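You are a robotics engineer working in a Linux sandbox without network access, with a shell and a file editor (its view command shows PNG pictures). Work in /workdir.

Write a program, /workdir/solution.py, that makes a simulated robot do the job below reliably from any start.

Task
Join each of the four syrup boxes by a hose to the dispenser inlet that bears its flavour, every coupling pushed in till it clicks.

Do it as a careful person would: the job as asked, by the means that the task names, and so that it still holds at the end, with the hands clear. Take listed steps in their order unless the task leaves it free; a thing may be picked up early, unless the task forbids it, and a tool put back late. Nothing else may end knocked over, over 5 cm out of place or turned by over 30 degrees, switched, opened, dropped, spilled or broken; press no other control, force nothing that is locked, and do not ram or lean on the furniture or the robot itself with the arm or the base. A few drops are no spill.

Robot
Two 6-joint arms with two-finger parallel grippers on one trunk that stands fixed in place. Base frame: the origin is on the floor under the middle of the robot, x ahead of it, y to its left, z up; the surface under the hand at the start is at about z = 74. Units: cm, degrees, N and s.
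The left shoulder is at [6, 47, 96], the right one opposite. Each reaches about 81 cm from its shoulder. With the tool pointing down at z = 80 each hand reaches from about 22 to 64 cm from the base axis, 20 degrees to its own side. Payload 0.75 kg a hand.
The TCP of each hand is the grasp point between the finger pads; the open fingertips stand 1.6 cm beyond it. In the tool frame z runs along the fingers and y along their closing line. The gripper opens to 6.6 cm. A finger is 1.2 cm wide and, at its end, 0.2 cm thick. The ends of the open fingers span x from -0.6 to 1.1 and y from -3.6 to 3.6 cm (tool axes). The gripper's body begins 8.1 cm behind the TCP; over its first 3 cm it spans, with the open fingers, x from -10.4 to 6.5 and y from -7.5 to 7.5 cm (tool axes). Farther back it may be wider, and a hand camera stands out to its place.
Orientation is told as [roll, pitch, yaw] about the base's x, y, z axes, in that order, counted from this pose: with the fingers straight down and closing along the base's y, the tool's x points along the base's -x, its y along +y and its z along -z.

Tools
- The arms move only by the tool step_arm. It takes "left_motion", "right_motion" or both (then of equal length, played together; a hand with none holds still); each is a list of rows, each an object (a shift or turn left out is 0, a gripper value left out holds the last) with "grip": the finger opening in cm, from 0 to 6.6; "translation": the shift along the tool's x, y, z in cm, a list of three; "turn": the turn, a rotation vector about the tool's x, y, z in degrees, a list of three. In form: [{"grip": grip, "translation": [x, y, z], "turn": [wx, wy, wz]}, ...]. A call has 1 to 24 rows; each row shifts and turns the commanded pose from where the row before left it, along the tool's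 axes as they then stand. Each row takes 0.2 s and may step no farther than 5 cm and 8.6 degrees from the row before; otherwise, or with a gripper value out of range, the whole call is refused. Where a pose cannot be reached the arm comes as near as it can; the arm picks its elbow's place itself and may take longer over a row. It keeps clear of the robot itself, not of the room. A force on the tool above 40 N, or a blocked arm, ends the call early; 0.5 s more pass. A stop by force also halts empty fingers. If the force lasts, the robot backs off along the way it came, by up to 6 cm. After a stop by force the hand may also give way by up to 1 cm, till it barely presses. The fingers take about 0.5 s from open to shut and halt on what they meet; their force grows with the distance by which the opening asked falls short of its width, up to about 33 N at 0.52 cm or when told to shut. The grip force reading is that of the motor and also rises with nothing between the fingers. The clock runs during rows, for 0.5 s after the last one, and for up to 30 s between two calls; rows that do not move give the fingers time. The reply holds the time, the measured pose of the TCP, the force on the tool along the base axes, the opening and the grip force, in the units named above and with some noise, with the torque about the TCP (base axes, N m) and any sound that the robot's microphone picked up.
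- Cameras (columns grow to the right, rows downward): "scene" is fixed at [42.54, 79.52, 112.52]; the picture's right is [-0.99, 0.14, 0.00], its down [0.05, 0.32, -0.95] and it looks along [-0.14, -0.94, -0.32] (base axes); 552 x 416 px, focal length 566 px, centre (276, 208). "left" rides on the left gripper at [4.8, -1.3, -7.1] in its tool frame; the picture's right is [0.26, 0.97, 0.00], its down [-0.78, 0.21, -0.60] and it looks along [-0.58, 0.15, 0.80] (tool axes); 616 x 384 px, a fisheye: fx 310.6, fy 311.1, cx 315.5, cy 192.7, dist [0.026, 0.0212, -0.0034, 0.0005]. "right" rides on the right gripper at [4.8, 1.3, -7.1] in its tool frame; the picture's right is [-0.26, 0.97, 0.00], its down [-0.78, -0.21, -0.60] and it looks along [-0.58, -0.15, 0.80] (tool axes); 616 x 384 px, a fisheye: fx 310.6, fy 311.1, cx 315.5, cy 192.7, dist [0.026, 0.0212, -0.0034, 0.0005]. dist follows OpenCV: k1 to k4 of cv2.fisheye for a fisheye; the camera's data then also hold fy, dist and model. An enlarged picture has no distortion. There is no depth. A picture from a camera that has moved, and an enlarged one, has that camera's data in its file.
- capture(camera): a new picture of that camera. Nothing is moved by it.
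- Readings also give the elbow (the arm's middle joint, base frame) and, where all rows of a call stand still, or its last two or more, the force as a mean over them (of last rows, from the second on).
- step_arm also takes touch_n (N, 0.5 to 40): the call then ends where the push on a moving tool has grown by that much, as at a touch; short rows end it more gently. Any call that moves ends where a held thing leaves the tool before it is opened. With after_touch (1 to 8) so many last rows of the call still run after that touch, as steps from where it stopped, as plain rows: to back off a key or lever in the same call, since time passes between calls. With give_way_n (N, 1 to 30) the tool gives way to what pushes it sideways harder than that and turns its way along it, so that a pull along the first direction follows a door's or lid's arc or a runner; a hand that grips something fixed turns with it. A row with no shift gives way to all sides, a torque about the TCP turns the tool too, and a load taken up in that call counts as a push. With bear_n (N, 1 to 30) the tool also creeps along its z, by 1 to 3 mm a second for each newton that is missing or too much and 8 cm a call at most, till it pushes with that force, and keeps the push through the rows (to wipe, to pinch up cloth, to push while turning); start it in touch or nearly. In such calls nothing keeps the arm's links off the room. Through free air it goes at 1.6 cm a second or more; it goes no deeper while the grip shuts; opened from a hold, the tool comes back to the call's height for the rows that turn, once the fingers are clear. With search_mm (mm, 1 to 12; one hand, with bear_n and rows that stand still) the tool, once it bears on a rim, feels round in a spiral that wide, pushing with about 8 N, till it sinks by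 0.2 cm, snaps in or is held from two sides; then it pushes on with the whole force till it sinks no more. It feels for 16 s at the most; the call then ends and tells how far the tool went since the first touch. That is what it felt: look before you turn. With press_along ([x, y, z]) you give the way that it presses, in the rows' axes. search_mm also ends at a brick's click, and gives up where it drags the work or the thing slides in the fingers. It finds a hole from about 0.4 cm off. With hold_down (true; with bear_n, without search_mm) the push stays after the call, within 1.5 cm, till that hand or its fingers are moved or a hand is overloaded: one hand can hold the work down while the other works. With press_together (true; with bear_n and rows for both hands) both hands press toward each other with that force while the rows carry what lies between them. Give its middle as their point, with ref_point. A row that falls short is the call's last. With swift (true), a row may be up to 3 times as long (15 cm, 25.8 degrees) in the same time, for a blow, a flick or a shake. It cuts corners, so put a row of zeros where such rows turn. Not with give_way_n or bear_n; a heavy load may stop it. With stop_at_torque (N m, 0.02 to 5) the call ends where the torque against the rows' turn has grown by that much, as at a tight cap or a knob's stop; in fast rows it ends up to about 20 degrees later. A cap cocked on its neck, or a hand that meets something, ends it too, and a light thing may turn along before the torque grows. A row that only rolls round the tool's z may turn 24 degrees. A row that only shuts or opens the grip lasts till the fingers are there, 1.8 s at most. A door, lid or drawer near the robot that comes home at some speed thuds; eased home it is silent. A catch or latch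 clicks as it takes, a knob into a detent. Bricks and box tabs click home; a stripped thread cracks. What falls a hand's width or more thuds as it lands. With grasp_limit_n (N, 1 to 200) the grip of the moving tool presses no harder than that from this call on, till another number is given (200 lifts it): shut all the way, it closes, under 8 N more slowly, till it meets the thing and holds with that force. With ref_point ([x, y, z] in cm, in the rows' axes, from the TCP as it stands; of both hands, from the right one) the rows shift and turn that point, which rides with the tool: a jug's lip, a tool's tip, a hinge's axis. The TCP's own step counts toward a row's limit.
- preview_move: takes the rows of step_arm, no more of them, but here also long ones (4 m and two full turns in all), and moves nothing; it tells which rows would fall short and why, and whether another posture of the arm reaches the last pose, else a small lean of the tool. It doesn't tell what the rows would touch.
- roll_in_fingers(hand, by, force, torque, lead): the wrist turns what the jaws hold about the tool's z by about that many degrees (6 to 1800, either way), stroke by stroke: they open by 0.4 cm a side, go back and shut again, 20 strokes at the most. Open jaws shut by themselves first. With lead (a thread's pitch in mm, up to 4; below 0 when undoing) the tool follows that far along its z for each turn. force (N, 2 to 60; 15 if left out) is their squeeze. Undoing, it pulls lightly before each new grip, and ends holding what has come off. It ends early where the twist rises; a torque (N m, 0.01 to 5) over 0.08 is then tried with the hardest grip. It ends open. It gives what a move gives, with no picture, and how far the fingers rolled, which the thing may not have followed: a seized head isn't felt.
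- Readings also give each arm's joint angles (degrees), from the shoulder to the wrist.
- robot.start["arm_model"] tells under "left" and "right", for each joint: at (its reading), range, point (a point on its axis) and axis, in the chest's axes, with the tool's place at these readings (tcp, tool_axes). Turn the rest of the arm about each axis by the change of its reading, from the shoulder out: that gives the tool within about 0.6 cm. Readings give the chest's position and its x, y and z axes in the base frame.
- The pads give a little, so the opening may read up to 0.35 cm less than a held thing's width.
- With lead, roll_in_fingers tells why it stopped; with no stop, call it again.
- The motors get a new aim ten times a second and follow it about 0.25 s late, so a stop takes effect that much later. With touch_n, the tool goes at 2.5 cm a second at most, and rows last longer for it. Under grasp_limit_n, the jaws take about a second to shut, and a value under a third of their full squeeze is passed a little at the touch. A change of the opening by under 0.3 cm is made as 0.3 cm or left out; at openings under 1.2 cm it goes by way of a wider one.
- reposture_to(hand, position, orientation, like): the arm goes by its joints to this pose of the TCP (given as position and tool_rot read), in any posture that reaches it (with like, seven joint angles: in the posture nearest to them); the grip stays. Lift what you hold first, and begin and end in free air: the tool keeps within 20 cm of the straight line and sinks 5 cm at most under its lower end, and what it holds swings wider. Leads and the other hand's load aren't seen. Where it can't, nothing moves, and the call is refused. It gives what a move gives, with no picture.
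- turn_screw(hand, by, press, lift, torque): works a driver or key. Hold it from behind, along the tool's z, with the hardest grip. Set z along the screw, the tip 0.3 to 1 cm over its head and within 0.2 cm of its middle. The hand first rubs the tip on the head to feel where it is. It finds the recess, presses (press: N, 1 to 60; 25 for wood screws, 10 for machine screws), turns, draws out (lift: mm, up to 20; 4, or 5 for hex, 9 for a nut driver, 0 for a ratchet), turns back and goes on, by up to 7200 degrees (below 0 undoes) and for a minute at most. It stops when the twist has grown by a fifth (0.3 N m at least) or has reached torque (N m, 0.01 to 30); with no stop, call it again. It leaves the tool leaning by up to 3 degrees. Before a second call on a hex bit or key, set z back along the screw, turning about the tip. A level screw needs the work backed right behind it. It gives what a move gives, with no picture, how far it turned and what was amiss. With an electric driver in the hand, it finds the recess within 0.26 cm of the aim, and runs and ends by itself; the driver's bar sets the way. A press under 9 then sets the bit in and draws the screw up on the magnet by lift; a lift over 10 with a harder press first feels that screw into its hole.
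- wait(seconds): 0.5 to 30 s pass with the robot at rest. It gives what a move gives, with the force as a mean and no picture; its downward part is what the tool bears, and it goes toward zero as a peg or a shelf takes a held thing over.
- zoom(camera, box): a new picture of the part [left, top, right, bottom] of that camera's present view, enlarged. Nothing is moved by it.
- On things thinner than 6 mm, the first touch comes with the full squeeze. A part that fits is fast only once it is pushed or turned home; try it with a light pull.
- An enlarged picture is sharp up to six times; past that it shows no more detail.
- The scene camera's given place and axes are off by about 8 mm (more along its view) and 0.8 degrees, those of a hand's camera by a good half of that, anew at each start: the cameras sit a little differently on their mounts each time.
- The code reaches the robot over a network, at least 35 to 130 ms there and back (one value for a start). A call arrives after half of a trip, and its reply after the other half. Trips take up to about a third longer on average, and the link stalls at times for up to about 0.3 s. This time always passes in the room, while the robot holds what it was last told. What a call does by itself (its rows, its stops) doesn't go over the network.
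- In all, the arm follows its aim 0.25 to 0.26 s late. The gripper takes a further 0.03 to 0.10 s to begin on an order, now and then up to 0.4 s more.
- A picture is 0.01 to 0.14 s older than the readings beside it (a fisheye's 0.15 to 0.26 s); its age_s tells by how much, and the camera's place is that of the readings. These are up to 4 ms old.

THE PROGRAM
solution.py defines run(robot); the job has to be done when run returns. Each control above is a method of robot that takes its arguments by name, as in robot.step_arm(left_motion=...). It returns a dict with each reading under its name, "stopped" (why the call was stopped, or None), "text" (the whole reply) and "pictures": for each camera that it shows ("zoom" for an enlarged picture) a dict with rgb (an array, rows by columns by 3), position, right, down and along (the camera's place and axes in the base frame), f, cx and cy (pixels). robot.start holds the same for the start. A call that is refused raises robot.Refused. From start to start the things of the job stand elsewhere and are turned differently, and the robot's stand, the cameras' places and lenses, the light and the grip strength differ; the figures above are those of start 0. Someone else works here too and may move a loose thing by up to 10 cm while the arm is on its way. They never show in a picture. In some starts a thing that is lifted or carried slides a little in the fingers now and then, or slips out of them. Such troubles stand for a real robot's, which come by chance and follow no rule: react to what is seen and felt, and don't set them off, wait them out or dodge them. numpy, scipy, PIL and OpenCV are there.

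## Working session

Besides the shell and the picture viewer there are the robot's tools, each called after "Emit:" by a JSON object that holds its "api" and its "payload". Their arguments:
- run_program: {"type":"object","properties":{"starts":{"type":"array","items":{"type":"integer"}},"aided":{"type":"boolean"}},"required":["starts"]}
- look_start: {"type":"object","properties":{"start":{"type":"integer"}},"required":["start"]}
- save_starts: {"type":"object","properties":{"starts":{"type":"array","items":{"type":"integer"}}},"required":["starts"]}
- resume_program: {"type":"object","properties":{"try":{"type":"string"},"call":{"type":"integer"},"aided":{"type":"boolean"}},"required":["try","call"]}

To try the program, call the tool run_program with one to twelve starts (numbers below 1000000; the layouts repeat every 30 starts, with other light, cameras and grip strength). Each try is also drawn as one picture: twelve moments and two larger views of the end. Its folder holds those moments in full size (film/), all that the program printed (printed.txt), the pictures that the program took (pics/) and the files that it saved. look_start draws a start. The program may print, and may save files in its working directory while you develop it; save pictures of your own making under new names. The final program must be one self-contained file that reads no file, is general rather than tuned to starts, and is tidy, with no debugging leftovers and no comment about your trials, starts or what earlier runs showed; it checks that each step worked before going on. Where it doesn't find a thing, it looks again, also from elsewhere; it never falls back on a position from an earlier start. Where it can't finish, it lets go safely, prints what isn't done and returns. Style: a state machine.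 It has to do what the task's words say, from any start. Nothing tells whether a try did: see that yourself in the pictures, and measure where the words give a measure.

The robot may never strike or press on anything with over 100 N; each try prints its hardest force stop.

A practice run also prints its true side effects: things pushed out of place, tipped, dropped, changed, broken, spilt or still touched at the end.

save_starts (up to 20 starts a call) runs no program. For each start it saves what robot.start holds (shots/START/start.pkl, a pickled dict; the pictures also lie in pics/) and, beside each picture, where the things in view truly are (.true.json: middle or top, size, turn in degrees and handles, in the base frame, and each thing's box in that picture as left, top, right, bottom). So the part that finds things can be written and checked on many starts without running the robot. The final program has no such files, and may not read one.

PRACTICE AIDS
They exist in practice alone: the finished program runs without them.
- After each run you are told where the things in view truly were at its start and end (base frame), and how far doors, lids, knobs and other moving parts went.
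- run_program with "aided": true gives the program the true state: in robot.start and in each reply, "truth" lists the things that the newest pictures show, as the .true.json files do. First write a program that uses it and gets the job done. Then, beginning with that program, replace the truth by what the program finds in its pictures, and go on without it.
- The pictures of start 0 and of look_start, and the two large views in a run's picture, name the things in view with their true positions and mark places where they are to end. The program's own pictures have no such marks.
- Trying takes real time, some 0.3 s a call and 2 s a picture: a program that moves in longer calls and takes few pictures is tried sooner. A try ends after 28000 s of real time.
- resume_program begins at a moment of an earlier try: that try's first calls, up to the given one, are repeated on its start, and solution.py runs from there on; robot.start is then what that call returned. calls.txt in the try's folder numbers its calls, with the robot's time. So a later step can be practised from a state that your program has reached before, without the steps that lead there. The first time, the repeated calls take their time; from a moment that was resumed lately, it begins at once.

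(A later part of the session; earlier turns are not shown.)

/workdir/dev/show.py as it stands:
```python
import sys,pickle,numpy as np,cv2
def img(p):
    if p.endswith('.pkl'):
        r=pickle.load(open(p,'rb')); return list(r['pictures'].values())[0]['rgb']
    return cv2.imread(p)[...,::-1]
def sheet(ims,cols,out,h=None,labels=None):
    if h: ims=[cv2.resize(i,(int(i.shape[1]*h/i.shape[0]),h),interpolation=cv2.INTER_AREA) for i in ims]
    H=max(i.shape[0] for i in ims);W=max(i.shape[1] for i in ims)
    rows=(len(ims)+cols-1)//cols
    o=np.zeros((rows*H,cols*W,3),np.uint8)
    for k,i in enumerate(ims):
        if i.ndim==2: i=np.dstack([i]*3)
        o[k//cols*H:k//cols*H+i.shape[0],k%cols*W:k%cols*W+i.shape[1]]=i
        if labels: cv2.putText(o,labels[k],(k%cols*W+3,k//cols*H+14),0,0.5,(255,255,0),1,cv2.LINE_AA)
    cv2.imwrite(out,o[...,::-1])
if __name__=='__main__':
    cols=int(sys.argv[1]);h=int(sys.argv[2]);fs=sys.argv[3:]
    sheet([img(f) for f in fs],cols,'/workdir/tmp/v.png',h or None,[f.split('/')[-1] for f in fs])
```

```bash
cd /workdir; cat dev/parts/e_plan*
```

```text
# ------------------------------------------------------------------ the survey of one side of the table

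def plugged_in(socket):
    """The coupling that sits home in a socket."""
    return Line(socket.at(STEM_LENGTH), -socket.axis)


def middle_of_inlets(sockets):
    return np.mean([line.origin for (_, kind), line in sockets.items() if kind == 'inlet'], 0)


def look_over(arm, middle, attempt):
    """Pictures of the arm's side of the table, all from one spot; each attempt has another."""
    x, y, z = [(31, 19, 109), (34, 24, 108), (28, 15, 107), (28, 24, 110)][attempt % 4]
    spot, pictures = np.array([x, middle + y * arm.side, z]), []
    for pitch in np.radians([-31, -17, -3, 11, 25]):
        axes = turn(-pitch * Y) @ hand_axes(heading(np.radians(-15 * arm.side)), 0)
        arm.travel(Pose(spot - axes @ arm.camera, axes), grip=6.6)
        if not arm.calibrated:
            arm.calibrate_camera()
        pictures.append(arm.picture())
    join_views(pictures)
    return pictures


def socket_map(pictures):
    middle = pictures[0].eye[1]
    return Map(pictures, (35, middle - 46), (72, middle + 46), SOCKET_HEIGHT)


class Survey:
    """The sockets and hoses on one side of the table, from pictures that are turned by a `correction` first."""

    def __init__(self, side, pictures, correction, sockets, plugged):
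        self.side, self.pictures, self.sockets, self.keys = side, pictures, sockets, set(plugged)
        self.correction = np.eye(3)
        self.read(correction)

    def read(self, correction):
        self.correction = correction @ self.correction
        for picture in self.pictures:
            picture.axes = picture.axes @ correction.T
        self.sockets, self.seen = track_sockets(socket_map(self.pictures), self.sockets)
        self.dispenser = middle_of_inlets(self.sockets)
        middle = self.dispenser + [-15, 18 * self.side, 0]
        self.map = HoseMap(self.pictures, middle - [27, 42, 0], middle + [27, 42, 0])
        self.edge, self.traced = self.table_edge(), {}
        self.plugged = {key: plugged_in(self.sockets[key]) for key in self.keys}
        self.obstacles = Obstacles(self.sockets, self.plugged)
        self.map.mark_taken([self.half_from(key) for key in self.keys if self.is_joined(key[0]) and self.in_view(key)])
        self.loose = [coupling for coupling in self.map.couplings(0.42) if self.is_loose(coupling)]
        self.plain = [(coupling, self.certainty(coupling)) for coupling in self.own() if self.certainty(coupling) > 0]

    def amend(self, surveyed, found):
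        """Turns the pictures so that a point lies where the hand has found it."""
        self.read(turn_between(unit(surveyed - self.map.eye), unit(np.r_[found[:2], surveyed[2]] - self.map.eye)))

    def is_joined(self, flavour):
        return {(flavour, 'box'), (flavour, 'inlet')} <= self.keys

    def in_view(self, key):
        return abs(self.sockets[key].origin - self.map.eye)[1] < 32

    def half_from(self, key):
        """The half of a joined hose that leaves this socket. The two halves form a V."""
        ends = np.array([self.plugged[key[0], kind].at(COUPLING_LENGTH) for kind in ('box', 'inlet')])
        bend = ends.mean(0) - np.sqrt(max(0, HOSE_LENGTH ** 2 - np.linalg.norm(ends[0] - ends[1]) ** 2)) / 2 * X
        fronts = self.map.trace(self.plugged[key], HOSE_LENGTH // 2 + 1)
        return path_through(fronts, np.argmin(fronts[-1].costs + 0.05 * ((fronts[-1].points - bend) ** 2 @ LEVEL)))

    def table_edge(self):
        """How far ahead of the robot the table begins."""
        colour = self.map.log - self.map.log[..., 1:2] * [1, 0.85, 1]
        table = np.median(colour[np.abs(self.map.points[..., 0] - self.dispenser[0] + 12) < 8], 0)
        share = (np.linalg.norm(colour - table, axis=2) < 0.15).mean(0)
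        return self.map.points[0, np.argmax(share > 0.35), 0]

    def is_loose(self, coupling, beside=None):
        """Whether something that looks like a coupling lies on the table and is none of the plugged ones.

        It may lie right under the plugged one that is named `beside`.
        """
        middle = coupling.at(COUPLING.middle)
        for other in self.plugged.values():
            along, aside, _ = axes_along(other.axis) @ (middle - self.map.image_of(other.at(COUPLING.middle)))
            in_line = abs(along) < 5 and abs(aside) < 2 and abs(coupling.axis @ other.axis) > 0.8
            if other is not beside and (in_line or np.hypot(along, aside) < 1.5):
                return False
        if self.certainty(coupling) == 0 and self.map.share(self.map.taken, coupling) > 0.6:
            return False
        return self.edge - 2 < middle[0] < self.dispenser[0] + 4

    def empty_sockets(self):
        """The sockets that should hold a coupling but plainly do not."""
        def bare(coupling):
            cells = self.map.image_of(coupling.at(COUPLING.middle)) + grid([-0.5, 0, 0.5], [-0.5, 0, 0.5], [0])[None]
            return self.map.value(self.map.white + ~self.map.clear, cells).max() < 0.15
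        return {key for key in self.seen & self.keys if abs(self.sockets[key].origin - self.map.eye)[1] < 24 and bare(self.plugged[key])}

    def certainty(self, coupling):
        """From 0 for what may as well be a crossing of hoses, to 1 for what surely is a coupling."""
        return np.clip((self.map.score(coupling) - 0.6) / 0.3, 0, 1)

    def own(self, hint=None):
        """The likeliest loose couplings that belong to this side, which those do that are near the hint."""
        alone = sum(self.outward(self.sockets[key].origin) < 0 for key in self.keys if key[1] == 'box') >= 2
        return [coupling for coupling in self.loose if self.outward(coupling.at(8)) > 0
                or (alone and self.certainty(coupling) > 0.3) or (hint and distance(hint.place, coupling) < 7)][:12]

    def hoses_from(self, coupling):
        key = coupling.origin.tobytes()
        if key not in self.traced:
            self.traced[key] = [hose for hose in self.map.follow(coupling, self.edge)
                                if self.is_loose(hose.end, coupling) or hose.path[-1, 0] < self.edge]
        return list(self.traced[key])

    def exposure(self, places):
        """How far places lie within the strip where a coupling may slip off the table or out of the hands' reach."""
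        return np.maximum(0, max(self.edge + 6, Arm.TRUNK_FRONT + 11) - places[..., 0])

    def is_parked(self, hose):
        """Whether a loose hose lies outside the plugged ones, and far enough ahead to stay on the table when carried."""
        return self.outward(hose.path).min() > 26 and hose.path[:, 0].mean() > self.edge + 11

    def seclusion(self, hose):
        """How far a loose hose lies toward the place for parking."""
        return np.mean(hose.path[:, 0] - self.edge + 0.7 * self.outward(hose.path))

    def outward(self, points):
        """How far points lie out from the middle of the dispenser, toward this side."""
        return self.side * (points[..., 1] - self.dispenser[1])

    def unlikeness(self, coupling):
        return UNLIKENESS * (1 - self.map.score(coupling))

    def first_ends(self, spare_hose):
        """The hoses whose ends may go to a box, the best first.

        Of two hoses the rear one goes first, since the other would sweep it off the table. A hose is best taken by the end
        from which it will curve toward the inlets without a loop, unless that leaves its other end near the table's edge.
        """
        ends = []
        for coupling in self.own():
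            stub = untraced(coupling)
            hose = min(self.hoses_from(coupling) + [stub._replace(path=stub.path[::-1])], key=lambda hose: hose.cost)
            steps = np.diff(hose.path, axis=0)
            curve = self.side * np.cross(steps[:-1], steps[1:])[:, 2].sum()
            cost = (1 - 0.7 * self.certainty(coupling)) * (hose.cost + self.unlikeness(coupling)) + 2 * np.clip(1 - curve, 0, 2)
            near, far = coupling.at(COUPLING.middle), hose.end.at(COUPLING.middle)
            cost += min(2 * self.exposure(far - 6 * X), 20) * (far[0] < near[0]) + spare_hose * 1.2 * self.seclusion(hose)
            ends.append(Hose(hose.end, hose.path[::-1], coupling, cost))
        return best_for_each_end(ends)[:4]

    def left_over(self, *used):
        """What it costs to leave the other plain couplings of this side unaccounted for."""
        return 12 * sum(certainty for coupling, certainty in self.plain if not any(same_coupling(coupling, end) for end in used))

    def second_hoses(self, hose):
        """The ways that another, loose hose may run besides this one."""
        return [way.dearer(self.unlikeness(way.start) + 0.5 * (cdist(way.path, hose.path).min(1) < 0.6).sum()
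                           + self.left_over(hose.start, hose.end, way.start, way.end))
                for coupling in self.own() for way in self.hoses_from(coupling)
                if not (same_coupling(way.start, hose.end) or same_coupling(way.end, hose.end))]

    def far_ends(self, key, hint, spare_hose):
        """The ways that the hose may run that is plugged in here, the likeliest first.

        A way costs what it costs by itself, plus the best account of the couplings that are then left over.
        """
        ends = []
        for hose in self.hoses_from(self.plugged[key]) + [untraced(end).dearer(self.unlikeness(end)) for end in self.own(hint)]:
            accounts = [way.cost for way in self.second_hoses(hose)] if spare_hose else []
            hose = hose.dearer(min(accounts + [UNTRACED * spare_hose + self.left_over(hose.end)]))
            hose = hose._replace(end=next((coupling for coupling in self.loose if same_coupling(coupling, hose.end)), hose.end))
            ends.append(hose.dearer(-hint.weight * np.exp(-(distance(hint.place, hose.end) / 6) ** 2) if hint else 0))
        return best_for_each_end(ends)


def best_for_each_end(hoses):
    hoses = sorted(hoses, key=lambda hose: hose.cost)
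    return [hose for i, hose in enumerate(hoses) if not any(same_coupling(hose.end, other.end) for other in hoses[:i])]


class Hint(NamedTuple):
    """Where the free end of a hose was last known to lie, and how much that counts."""
    place: Line
    weight: float


def distance(a, b):
    """How far two couplings lie apart."""
    return np.linalg.norm((a.at(COUPLING.middle) - b.at(COUPLING.middle))[:2])


# ------------------------------------------------------------------ room for the hand

def hand_points(opening):
    """Points all over the hand and between its fingers, in the tool's axes."""
    fingers = [(x, side * (opening / 2 + y), z) for share in np.linspace(0, 1, 9) for side in (1, 0, -1)
               for x, y, z in [(-0.2 - 2.1 * share, 0.2 + 2.8 * share, 1.67 - 7.2 * share),
                               (0.8 + 1.9 * share, 0.2 + 2.8 * share, 1.67 - 7.2 * share)]]
    return np.concatenate([fingers, HAND_BODY])


class Obstacles:
    """The boxes, the dispenser, the sockets and the plugged hoses' ends, as upright blocks along the sockets' axes."""
    # From, to (along the axis), half the width, and the height of the top above the table.
    SPOUT, PLUG = (0, SOCKET_LENGTH, 1.4, 5.7), (STEM_LENGTH - COUPLING_LENGTH - 5, 0, 0.9, 5.1)
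    BODIES = {'box': [(SOCKET_LENGTH, 24, 5.5, 11.5)], 'inlet': [(SOCKET_LENGTH, 24, 4, 8.5), (7, 24, 4, 30)]}

    def __init__(self, sockets, plugged):
        blocks = [(key, size) for key in sockets for size in [self.SPOUT] + self.BODIES[key[1]] + [self.PLUG] * (key in plugged)]
        self.spouts = [key if size is self.SPOUT else None for key, size in blocks]
        self.first, self.last, self.half_width, self.top = np.array([size for _, size in blocks]).T
        self.frames = np.array([axes_along(sockets[key].axis)[:2] for key, _ in blocks])
        self.origins = np.array([sockets[key].origin for key, _ in blocks])

    def clearance(self, points, but=None):
        """The least distance of the points from the blocks; the spout `but` does not count."""
        along, aside = np.einsum('pbk,bik->ipb', points[:, None] - self.origins, self.frames)
        beyond = np.array([np.maximum(self.first - along, along - self.last), np.abs(aside) - self.half_width,
                           points[:, 2:] - TABLE - self.top])
        distances = np.linalg.norm(np.maximum(beyond, 0), axis=0) + np.minimum(beyond.max(0), 0)
        return distances[:, [but is None or key != but for key in self.spouts]].min()

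    def hand_clearance(self, pose, opening, but=None):
        return self.clearance(pose.to_base(hand_points(opening)), but)


# ------------------------------------------------------------------ planning

class Grasp(NamedTuple):
    """How the fingers take a lying coupling: `place` cm from its tip, facing its tip or else `backward`.

    A stretch of hose is taken like a coupling that would lie in its place.
    """
    place: float = 3.3
    tilt: float = 25
    roll: float = 0
    opening: float = 3.4
    backward: bool = False
    on_hose: bool = False
    deeper: float = 0

    def upward(self, coupling):
        return -hand_axes(coupling.axis if self.backward else -coupling.axis, 0, self.roll)[:, 2]

    def pose(self, coupling):
        """Where the TCP is when the lower fingertip just reaches the surface that the coupling lies on."""
        tilt, roll = np.radians([self.tilt, self.roll])
        height = 1.67 * np.cos(tilt) + 0.3 * np.sin(tilt) + 0.5 * abs(np.sin(tilt))
        height += ((self.opening / 2 + 0.2) * abs(np.sin(roll)) - 0.9) / np.cos(roll) - self.deeper
        return Pose(coupling.at(self.place) + height * self.upward(coupling),
                    hand_axes(coupling.axis if self.backward else -coupling.axis, self.tilt, self.roll))

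    def clutter(self, area, coupling):
        """How white the map is where the fingertips come down."""
        ahead = 0.012 * self.tilt * (1 if self.backward else -1)
        length, inner = (1.8, 0.95) if self.on_hose else (0.8, 1.45)
        lengths, widths = np.linspace(-length, length, 5) + self.place + ahead, np.linspace(inner, self.opening / 2 + 0.6, 4)
        zones = [coupling.origin + grid(lengths, side * widths, [0]) @ axes_along(coupling.axis) for side in (1, -1)]
        # Fingers that are hardly open wedge themselves in beside the coupling.
        return area.value(area.white, np.array(zones)).mean(1).sum() * (3 if self.on_hose else 0.5 if self.opening < 2.3 else 1)

    def awkwardness(self):
        if self.on_hose:
            return self.tilt / 20 + (self.roll / 8) ** 2 + 3.4 - self.opening
        return (2 * abs(self.place - 3.3) ** 0.5 + abs(self.tilt - 25) / 15 + (self.roll / 11) ** 2
                + 2.5 * (3.4 - self.opening) + 2 * self.backward)


ROLLS = (0, 10, -10, 18, -18)
PLUGGING_GRASPS = [Grasp(*values) for values in itertools.product((3.3, 2.9, 3.9), (25, 35), ROLLS, (3.4, 2.7, 2.2))]
SHIFTING_GRASPS = [Grasp(*values) for values in itertools.product((3.3, 2.2, 4.1), (25, 0), ROLLS, (3.4, 2.7, 2.2), (False, True))]
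SHIFTING_GRASPS += [Grasp(3.3, tilt, roll, 2.5) for tilt in (25, 0) for roll in (27, -27)]
TUGGING_GRASPS = [Grasp(3.1, *values, True) for values in itertools.product((0, 20), (0, 10, -10), (3, 2.2), (False, True))]
TWIST = 8


def backed_off(pose, distance):
    return pose.shifted(pose.axes @ [0.2 * distance, 0, -distance])


def best_grasp(arm, survey, coupling, grasps, failures):
    """The cost and the best of these grasps, or None; those like one that has failed here cost more."""
    failed = [grasp for place, grasp in failures if distance(place, coupling) < 3]
    costs = [grasp.awkwardness() + 10 * grasp.clutter(survey.map, coupling)
             + sum(3 + 2 * (grasp.place == other.place) + 2 * (grasp.opening == other.opening) for other in failed) for grasp in grasps]
    best = None
    for cost, grasp in sorted(zip(costs, grasps)):
        if best and cost > best[0]:
            break
        pose = grasp.pose(coupling)
        poses = [pose, backed_off(pose, 5), backed_off(pose, 5).raised_to(CARRY_HEIGHT)]
        if all(arm.reaches(each, spare=1.5) for each in poses):
            clearance = min(survey.obstacles.hand_clearance(each, grasp.opening) for each in poses)
            cost += 2 * max(0, 2 - clearance) ** 2
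            if clearance > 0.4 and (best is None or cost < best[0]):
                best = cost, grasp
    return best


def tilt_of(held):
    """By how many degrees the hand leans back when the coupling that it holds is level."""
    return np.degrees(np.arctan2(-held.axis[2], held.axis[0]))


def plugging_pose(held, socket, gap, roll):
    """The pose that puts the tip of a coupling, held as given, `gap` before a socket."""
    axes = hand_axes(socket.axis, tilt_of(held), roll)
    axes = turn_between(axes @ -held.axis, socket.axis) @ axes
    return Pose(socket.at(-gap) - axes @ held.origin, axes)


def plugging_roll(arm, survey, key, socket, held, spare):
    """The cost and the best roll of the hand for plugging, or None. `socket` is where the arm will find the socket."""
    options = []
    for roll in np.arange(-20, 36, 2.5) * -arm.side:
        twists = [plugging_pose(held, socket, -STEM_LENGTH - 0.4, roll + twist) for twist in (TWIST, -TWIST)]
        if all(arm.reaches(pose, spare) for pose in twists + [plugging_pose(held, socket, 5, roll)]):
            surveyed = [plugging_pose(held, survey.sockets[key], -STEM_LENGTH, roll + twist) for twist in (TWIST, -TWIST)]
            clearance = min(survey.obstacles.hand_clearance(pose, 2.2, but=key) for pose in surveyed)
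            stretch = max(map(arm.stretch, twists))
            cost = (roll / 18) ** 2 + 2 * max(0, 1.5 - clearance) ** 2 + 0.1 * max(0, stretch + 4 - arm.REACH) ** 2
            options += [(cost, roll)] * int(clearance > 0.3 * spare - 0.3)
    return min(options, default=None)


def nominal_hold(tilt):
    coupling = Line(np.zeros(3), -X)
    return coupling.to_tool(Grasp(tilt=tilt).pose(coupling))


def resting_places(survey, taker, spare, before, anchor):
    """Where a coupling may be laid down, the best first and with the cost of each: in the open, away from where it
    lay `before`, and where `taker` reaches it with some to `spare`.

    A hose that is let go takes the shape of a V. Its ends point away from the V's bend, which should stay on the table.
    `anchor` is the coupling at the far end of the hose, if that is plugged in.
    """
    leg = 0.48 * HOSE_LENGTH
    rears = grid(np.arange(survey.edge + 5, survey.dispenser[0] - 10, 1.2),
                 survey.dispenser[1] + survey.side * np.arange(-18, 50, 1.2), [TABLE + 0.9])
    start = (before if anchor is None else anchor).at(COUPLING_LENGTH) * LEVEL + (TABLE + 0.9) * UP
    bends = start + leg * unit((before if anchor is None else anchor).axis * LEVEL)
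    for _ in range(30):
        bends = bends if anchor is None else start + leg * unit(bends - start)
        bends = rears + leg * unit(bends - rears)
    axes = unit(bends - rears)
    middles = rears - (COUPLING_LENGTH - COUPLING.middle) * axes
    costs = 1.2 * survey.map.crowding(middles, axes) + 0.3 * np.maximum(0, survey.edge - bends[:, 0]) ** 2
    costs += 0.1 * np.abs(np.linalg.norm((middles - before.at(COUPLING.middle)) * LEVEL, axis=1) - 8)
    costs += 2 * survey.exposure(middles - X)
    if anchor is not None:
        costs += np.maximum(0, np.linalg.norm(rears - start, axis=1) - 1.6 * leg) ** 2
    # A coupling that is let go swings a little; the hand may lean toward its shoulder.
    wrists = [[middles + along * swung + aside * np.cross(UP, swung) + above * UP
               for roll in (15, -15) for along, aside, above in [Grasp(roll=roll).pose(lying(0 * X, X)).to_base(taker.wrist) - TABLE * UP]]
              for swung in (axes @ turn(swing * UP) for swing in np.radians([-15, 15]))]
    stretches = np.linalg.norm(wrists - taker.shoulder, axis=3).min(1).max(0)
    costs += 0.3 * np.maximum(0, stretches + spare - taker.REACH) ** 2
    return [(costs[i], lying(middles[i], axes[i])) for i in np.argsort(costs)]


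def can_lay(arm, survey, pose):
    return (arm.stretch(pose) < arm.REACH and all(arm.reaches(each, spare=1) for each in (pose, pose.raised_to(CARRY_HEIGHT + 2)))
            and survey.obstacles.hand_clearance(pose, 3.4) > 2.5)


def can_take_again(survey, place):
    return survey.obstacles.hand_clearance(Grasp().pose(place), 3.4) > 2.5


def best_laying(arm, survey, grasp, places):
    """The best of these places where the arm can lay down a coupling that it holds so, and the hand's pose there."""
    for cost, place in places:
        for roll in ROLLS if can_take_again(survey, place) else ():
            pose = grasp._replace(roll=roll, opening=2.7).pose(place)
            if can_lay(arm, survey, pose):
                note('  rest', cost, place, roll)
                return place, pose
    raise Setback('there is no place to lay the coupling down')


class Tug(NamedTuple):
    """A pull on a stretch of hose along a `way` of poses; the `hint` tells where that should bring a coupling that is sought."""
    cost: float
    arm: Arm
    stretch: Line
    grasp: Grasp
    way: list
    hint: Hint = None


def holds_on(path, indices, arm, survey, failures):
    """Yields where along a path, on which stretch, with which grasp and at what cost the arm can take hold of a hose."""
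    for i, backward in itertools.product(indices, (False, True)):
        stretch, area = lying(path[i], unit(path[i - 2] - path[i + 2])), survey.map
        if path[i, 0] > survey.edge and area.share(area.white, stretch) > 0.5 and area.share(area.taken, stretch) < 0.2:
            found = best_grasp(arm, survey, stretch, [grasp for grasp in TUGGING_GRASPS if grasp.backward == backward], failures)
            if found is not None:
                yield i, stretch, found[1], found[0] + 2 * max(0, survey.edge + 2 - path[i, 0])


def is_passable(arm, survey, poses):
    """Whether the hand can go from pose to pose without touching anything or spinning round."""
    return (all(arm.reaches(pose, spare=1) for pose in poses[1:])
            and np.abs(np.diff([arm.solve(pose) for pose in poses], axis=0)).max() < 2.4
            and min(survey.obstacles.hand_clearance(pose, 1) for pair in zip(poses, poses[1:]) for pose in arm.route(*pair)) > 0.4)


def fetches(hose, arm, survey, places, anchor, failures):
    """Yields ways to take a hose near its end, draw that out from under whatever hinders, and lay it at one of the places."""
    path = hose.path
    for i, stretch, grasp, cost in holds_on(path, range(len(path) - 3, 20, -2), arm, survey, failures):
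        start, free = grasp.pose(stretch), len(path) - i
        behind, height = COUPLING_LENGTH - COUPLING.middle + min(free, 14), min(4 + 0.7 * free, 20)
        drawn_back = [pose for pose in (start.shifted(back * stretch.axis + 4 * UP) for back in (6, 2)) if arm.reaches(pose, spare=1)]
        slack = [(place_cost, place) for place_cost, place in places[::2] if anchor is None or 0.88 * i > np.linalg.norm(
            place.at(COUPLING.middle + behind) + height * UP - anchor.at(COUPLING_LENGTH))]
        for place_cost, place in slack[:100]:
            end = grasp._replace(roll=0).pose(place.shifted(behind * place.axis))
            way = drawn_back[:1] + [end.shifted(height * UP - 0.3 * behind * place.axis), end.shifted(0.5 * UP)]
            if can_lay(arm, survey, end) and can_take_again(survey, place) and is_passable(arm, survey, [start] + way):
                yield Tug(hose.cost + cost + place_cost + 0.4 * free, arm, stretch, grasp, way, Hint(place, 3))
                break


def drags(hose, others, arm, survey, failures):
    """Yields ways to park a loose hose: to drag it outward, bend first, so that it lies as a U with its ends inward.

    The fingers take a leg of the U, since they would flatten the bend, and keep away from the `others`, which are points.
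    """
    path, outward = hose.path * LEVEL, survey.side * Y
    apex = np.linalg.norm(path - (path[0] + path[-1]) / 2, axis=1).argmax()
    ends = np.array([survey.edge + 18, survey.dispenser[1], 0]) + 31 * outward
    goal = ends + 26.5 * outward + np.clip(path[:, 0].mean() - ends[0], -6, 2) * X
    legs = unit(ends - goal)
    rotation = turn_between(unit(path.mean(0) - path[apex]), legs)
    # A hose that goes broadside is held nearer its ends, or they would swing back.
    lever = 8 + 8 * unit((ends + goal) / 2 - path.mean(0))[0] ** 2
    for i, stretch, grasp, cost in holds_on(path, range(3, len(path) - 3, 2), arm, survey, failures):
        for ahead in (0, -2, 2, -4, 4):
            start = grasp.pose(stretch)
            end = start.turned(rotation, path[apex]).shifted(goal + ahead * X - path[apex])
            way = [start.shifted(2.5 * UP), end.shifted(8 * legs + 5 * UP), end.shifted(-2 * legs + 5 * UP), end.shifted(0.5 * UP)]
            if can_lay(arm, survey, end) and is_passable(arm, survey, [start] + way):
                cost += 0.4 * abs(abs(i - apex) - lever) + 0.5 * abs(ahead) + 0.5 * max(0, 22 - survey.outward(path[i]))
                cost += 2 * max(0, 4 - np.linalg.norm(others * LEVEL - path[i], axis=1).min(initial=4))
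                yield Tug(cost, arm, stretch, grasp, way)
                break


def cheapest(plans):
    return min(plans, key=lambda plan: plan[0], default=None)
```

```bash
cd /workdir; export OMP_NUM_THREADS=1 OPENBLAS_NUM_THREADS=1; cat dev/maps.py | head -40; python3 dev/maps.py 3 330 047s32:0,1,4,5,6,7,8,9,10
```

```text
"""maps.py RUN:i,j,k ... : sheet of the i-th maps (or #N: last picture of kind map at or before N; dN: that picture)"""
import sys,glob,os
sys.path.insert(0,'/workdir/dev')
from show import sheet,img
fs=[]
for a in sys.argv[3:]:
    run,idx=a.split(':'); run=run.replace('s','_start'); M=sorted(glob.glob(f'/workdir/runs/{run}/d*_map.jpg'))
    for i in idx.split(','):
        if i[0]=='d': fs+=glob.glob(f'/workdir/runs/{run}/d{int(i[1:]):03d}_*')
        elif i[0]=='#': fs.append([m for m in M if int(os.path.basename(m)[1:4])<=int(i[1:])+1][-1])
        else: fs.append(M[int(i)])
if os.path.exists('/workdir/tmp/v.png'): os.remove('/workdir/tmp/v.png')
sheet([img(f) for f in fs],int(sys.argv[1]),'/workdir/tmp/v.png',int(sys.argv[2]),[f.split('_start')[1].split('_')[0] for f in fs])
```

View /workdir/tmp/v.png

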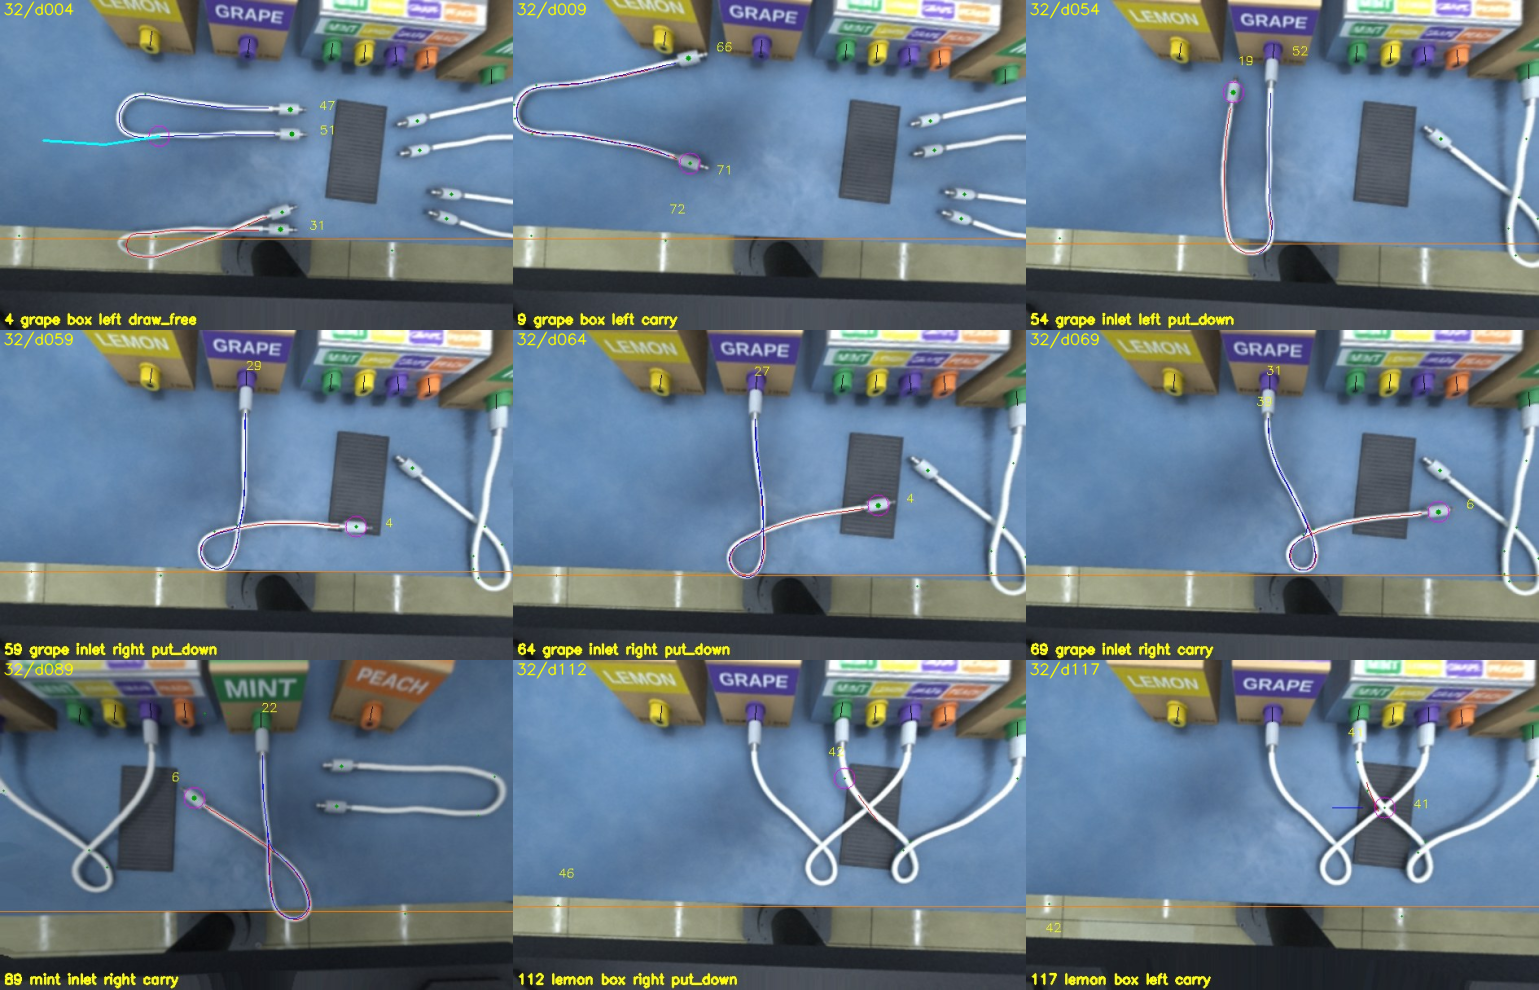

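```bash
cd /workdir; export OMP_NUM_THREADS=1 OPENBLAS_NUM_THREADS=1; ls runs/047_start32 | head -30; head -70 runs/047_start32/calls.txt | cut -c1-150; python3 dev/maps.py 3 330 047s37:0,1,2,3,4,5,6,7,8,9,10,11
```

```text
calls.txt
d001_loc_C.jpg
d002_loc_C.jpg
d004_map.jpg
d005_above.jpg
d006_above.jpg
d007_above.jpg
d009_map.jpg
d010_above.jpg
d011_loc_C.jpg
d012_loc_C.jpg
d013_loc_S.jpg
d014_ref_C.jpg
d015_loc_C.jpg
d016_loc_S.jpg
d017_ref_C.jpg
d018_ref_S.jpg
d019_ref_C.jpg
d020_ref_S.jpg
d021_ref_C.jpg
d022_ref_S.jpg
d023_ref_C.jpg
d024_ref_S.jpg
d025_ref_C.jpg
d026_ref_S.jpg
d027_ref_C.jpg
d028_ref_S.jpg
d030_map.jpg
d031_above.jpg
d032_above.jpg
1 2.8 s step_arm
2 5.2 s step_arm
3 5.4 s capture
4 5.9 s capture
5 7.3 s step_arm
6 7.4 s capture
7 8.9 s step_arm
8 9.0 s capture
9 10.4 s step_arm
10 10.5 s capture
11 12.2 s step_arm
12 12.3 s capture
13 15.6 s step_arm
14 18.6 s step_arm
15 18.7 s capture
16 19.0 s capture
17 20.5 s step_arm
18 20.6 s capture
19 22.0 s step_arm
20 22.1 s capture
21 23.6 s step_arm
22 23.7 s capture
23 25.3 s step_arm
24 25.4 s capture
25 28.6 s step_arm
26 31.8 s step_arm
27 31.9 s capture
28 33.4 s step_arm
29 33.5 s capture
30 35.0 s step_arm
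31 35.1 s capture
32 36.7 s step_arm
33 36.8 s capture
34 38.4 s step_arm
35 38.5 s capture
36 49.9 s step_arm
37 51.5 s step_arm
38 51.6 s capture
39 53.5 s step_arm
40 53.6 s capture
41 54.9 s step_arm
42 55.0 s capture
43 56.0 s step_arm
44 57.1 s step_arm
45 58.1 s step_arm
46 59.1 s step_arm
47 60.1 s step_arm
48 61.1 s step_arm
49 62.1 s step_arm
50 63.2 s step_arm
51 64.2 s step_arm
52 66.6 s step_arm
53 68.1 s step_arm
54 69.1 s step_arm
55 70.2 s step_arm
56 71.2 s step_arm
57 72.2 s step_arm
58 73.2 s step_arm
59 74.2 s step_arm
60 75.2 s step_arm
61 76.2 s step_arm
62 77.3 s step_arm
63 78.3 s step_arm
64 79.3 s step_arm
65 80.3 s step_arm
66 81.3 s step_arm
67 82.3 s step_arm
68 83.3 s step_arm
69 84.3 s step_arm
70 85.4 s step_arm
```

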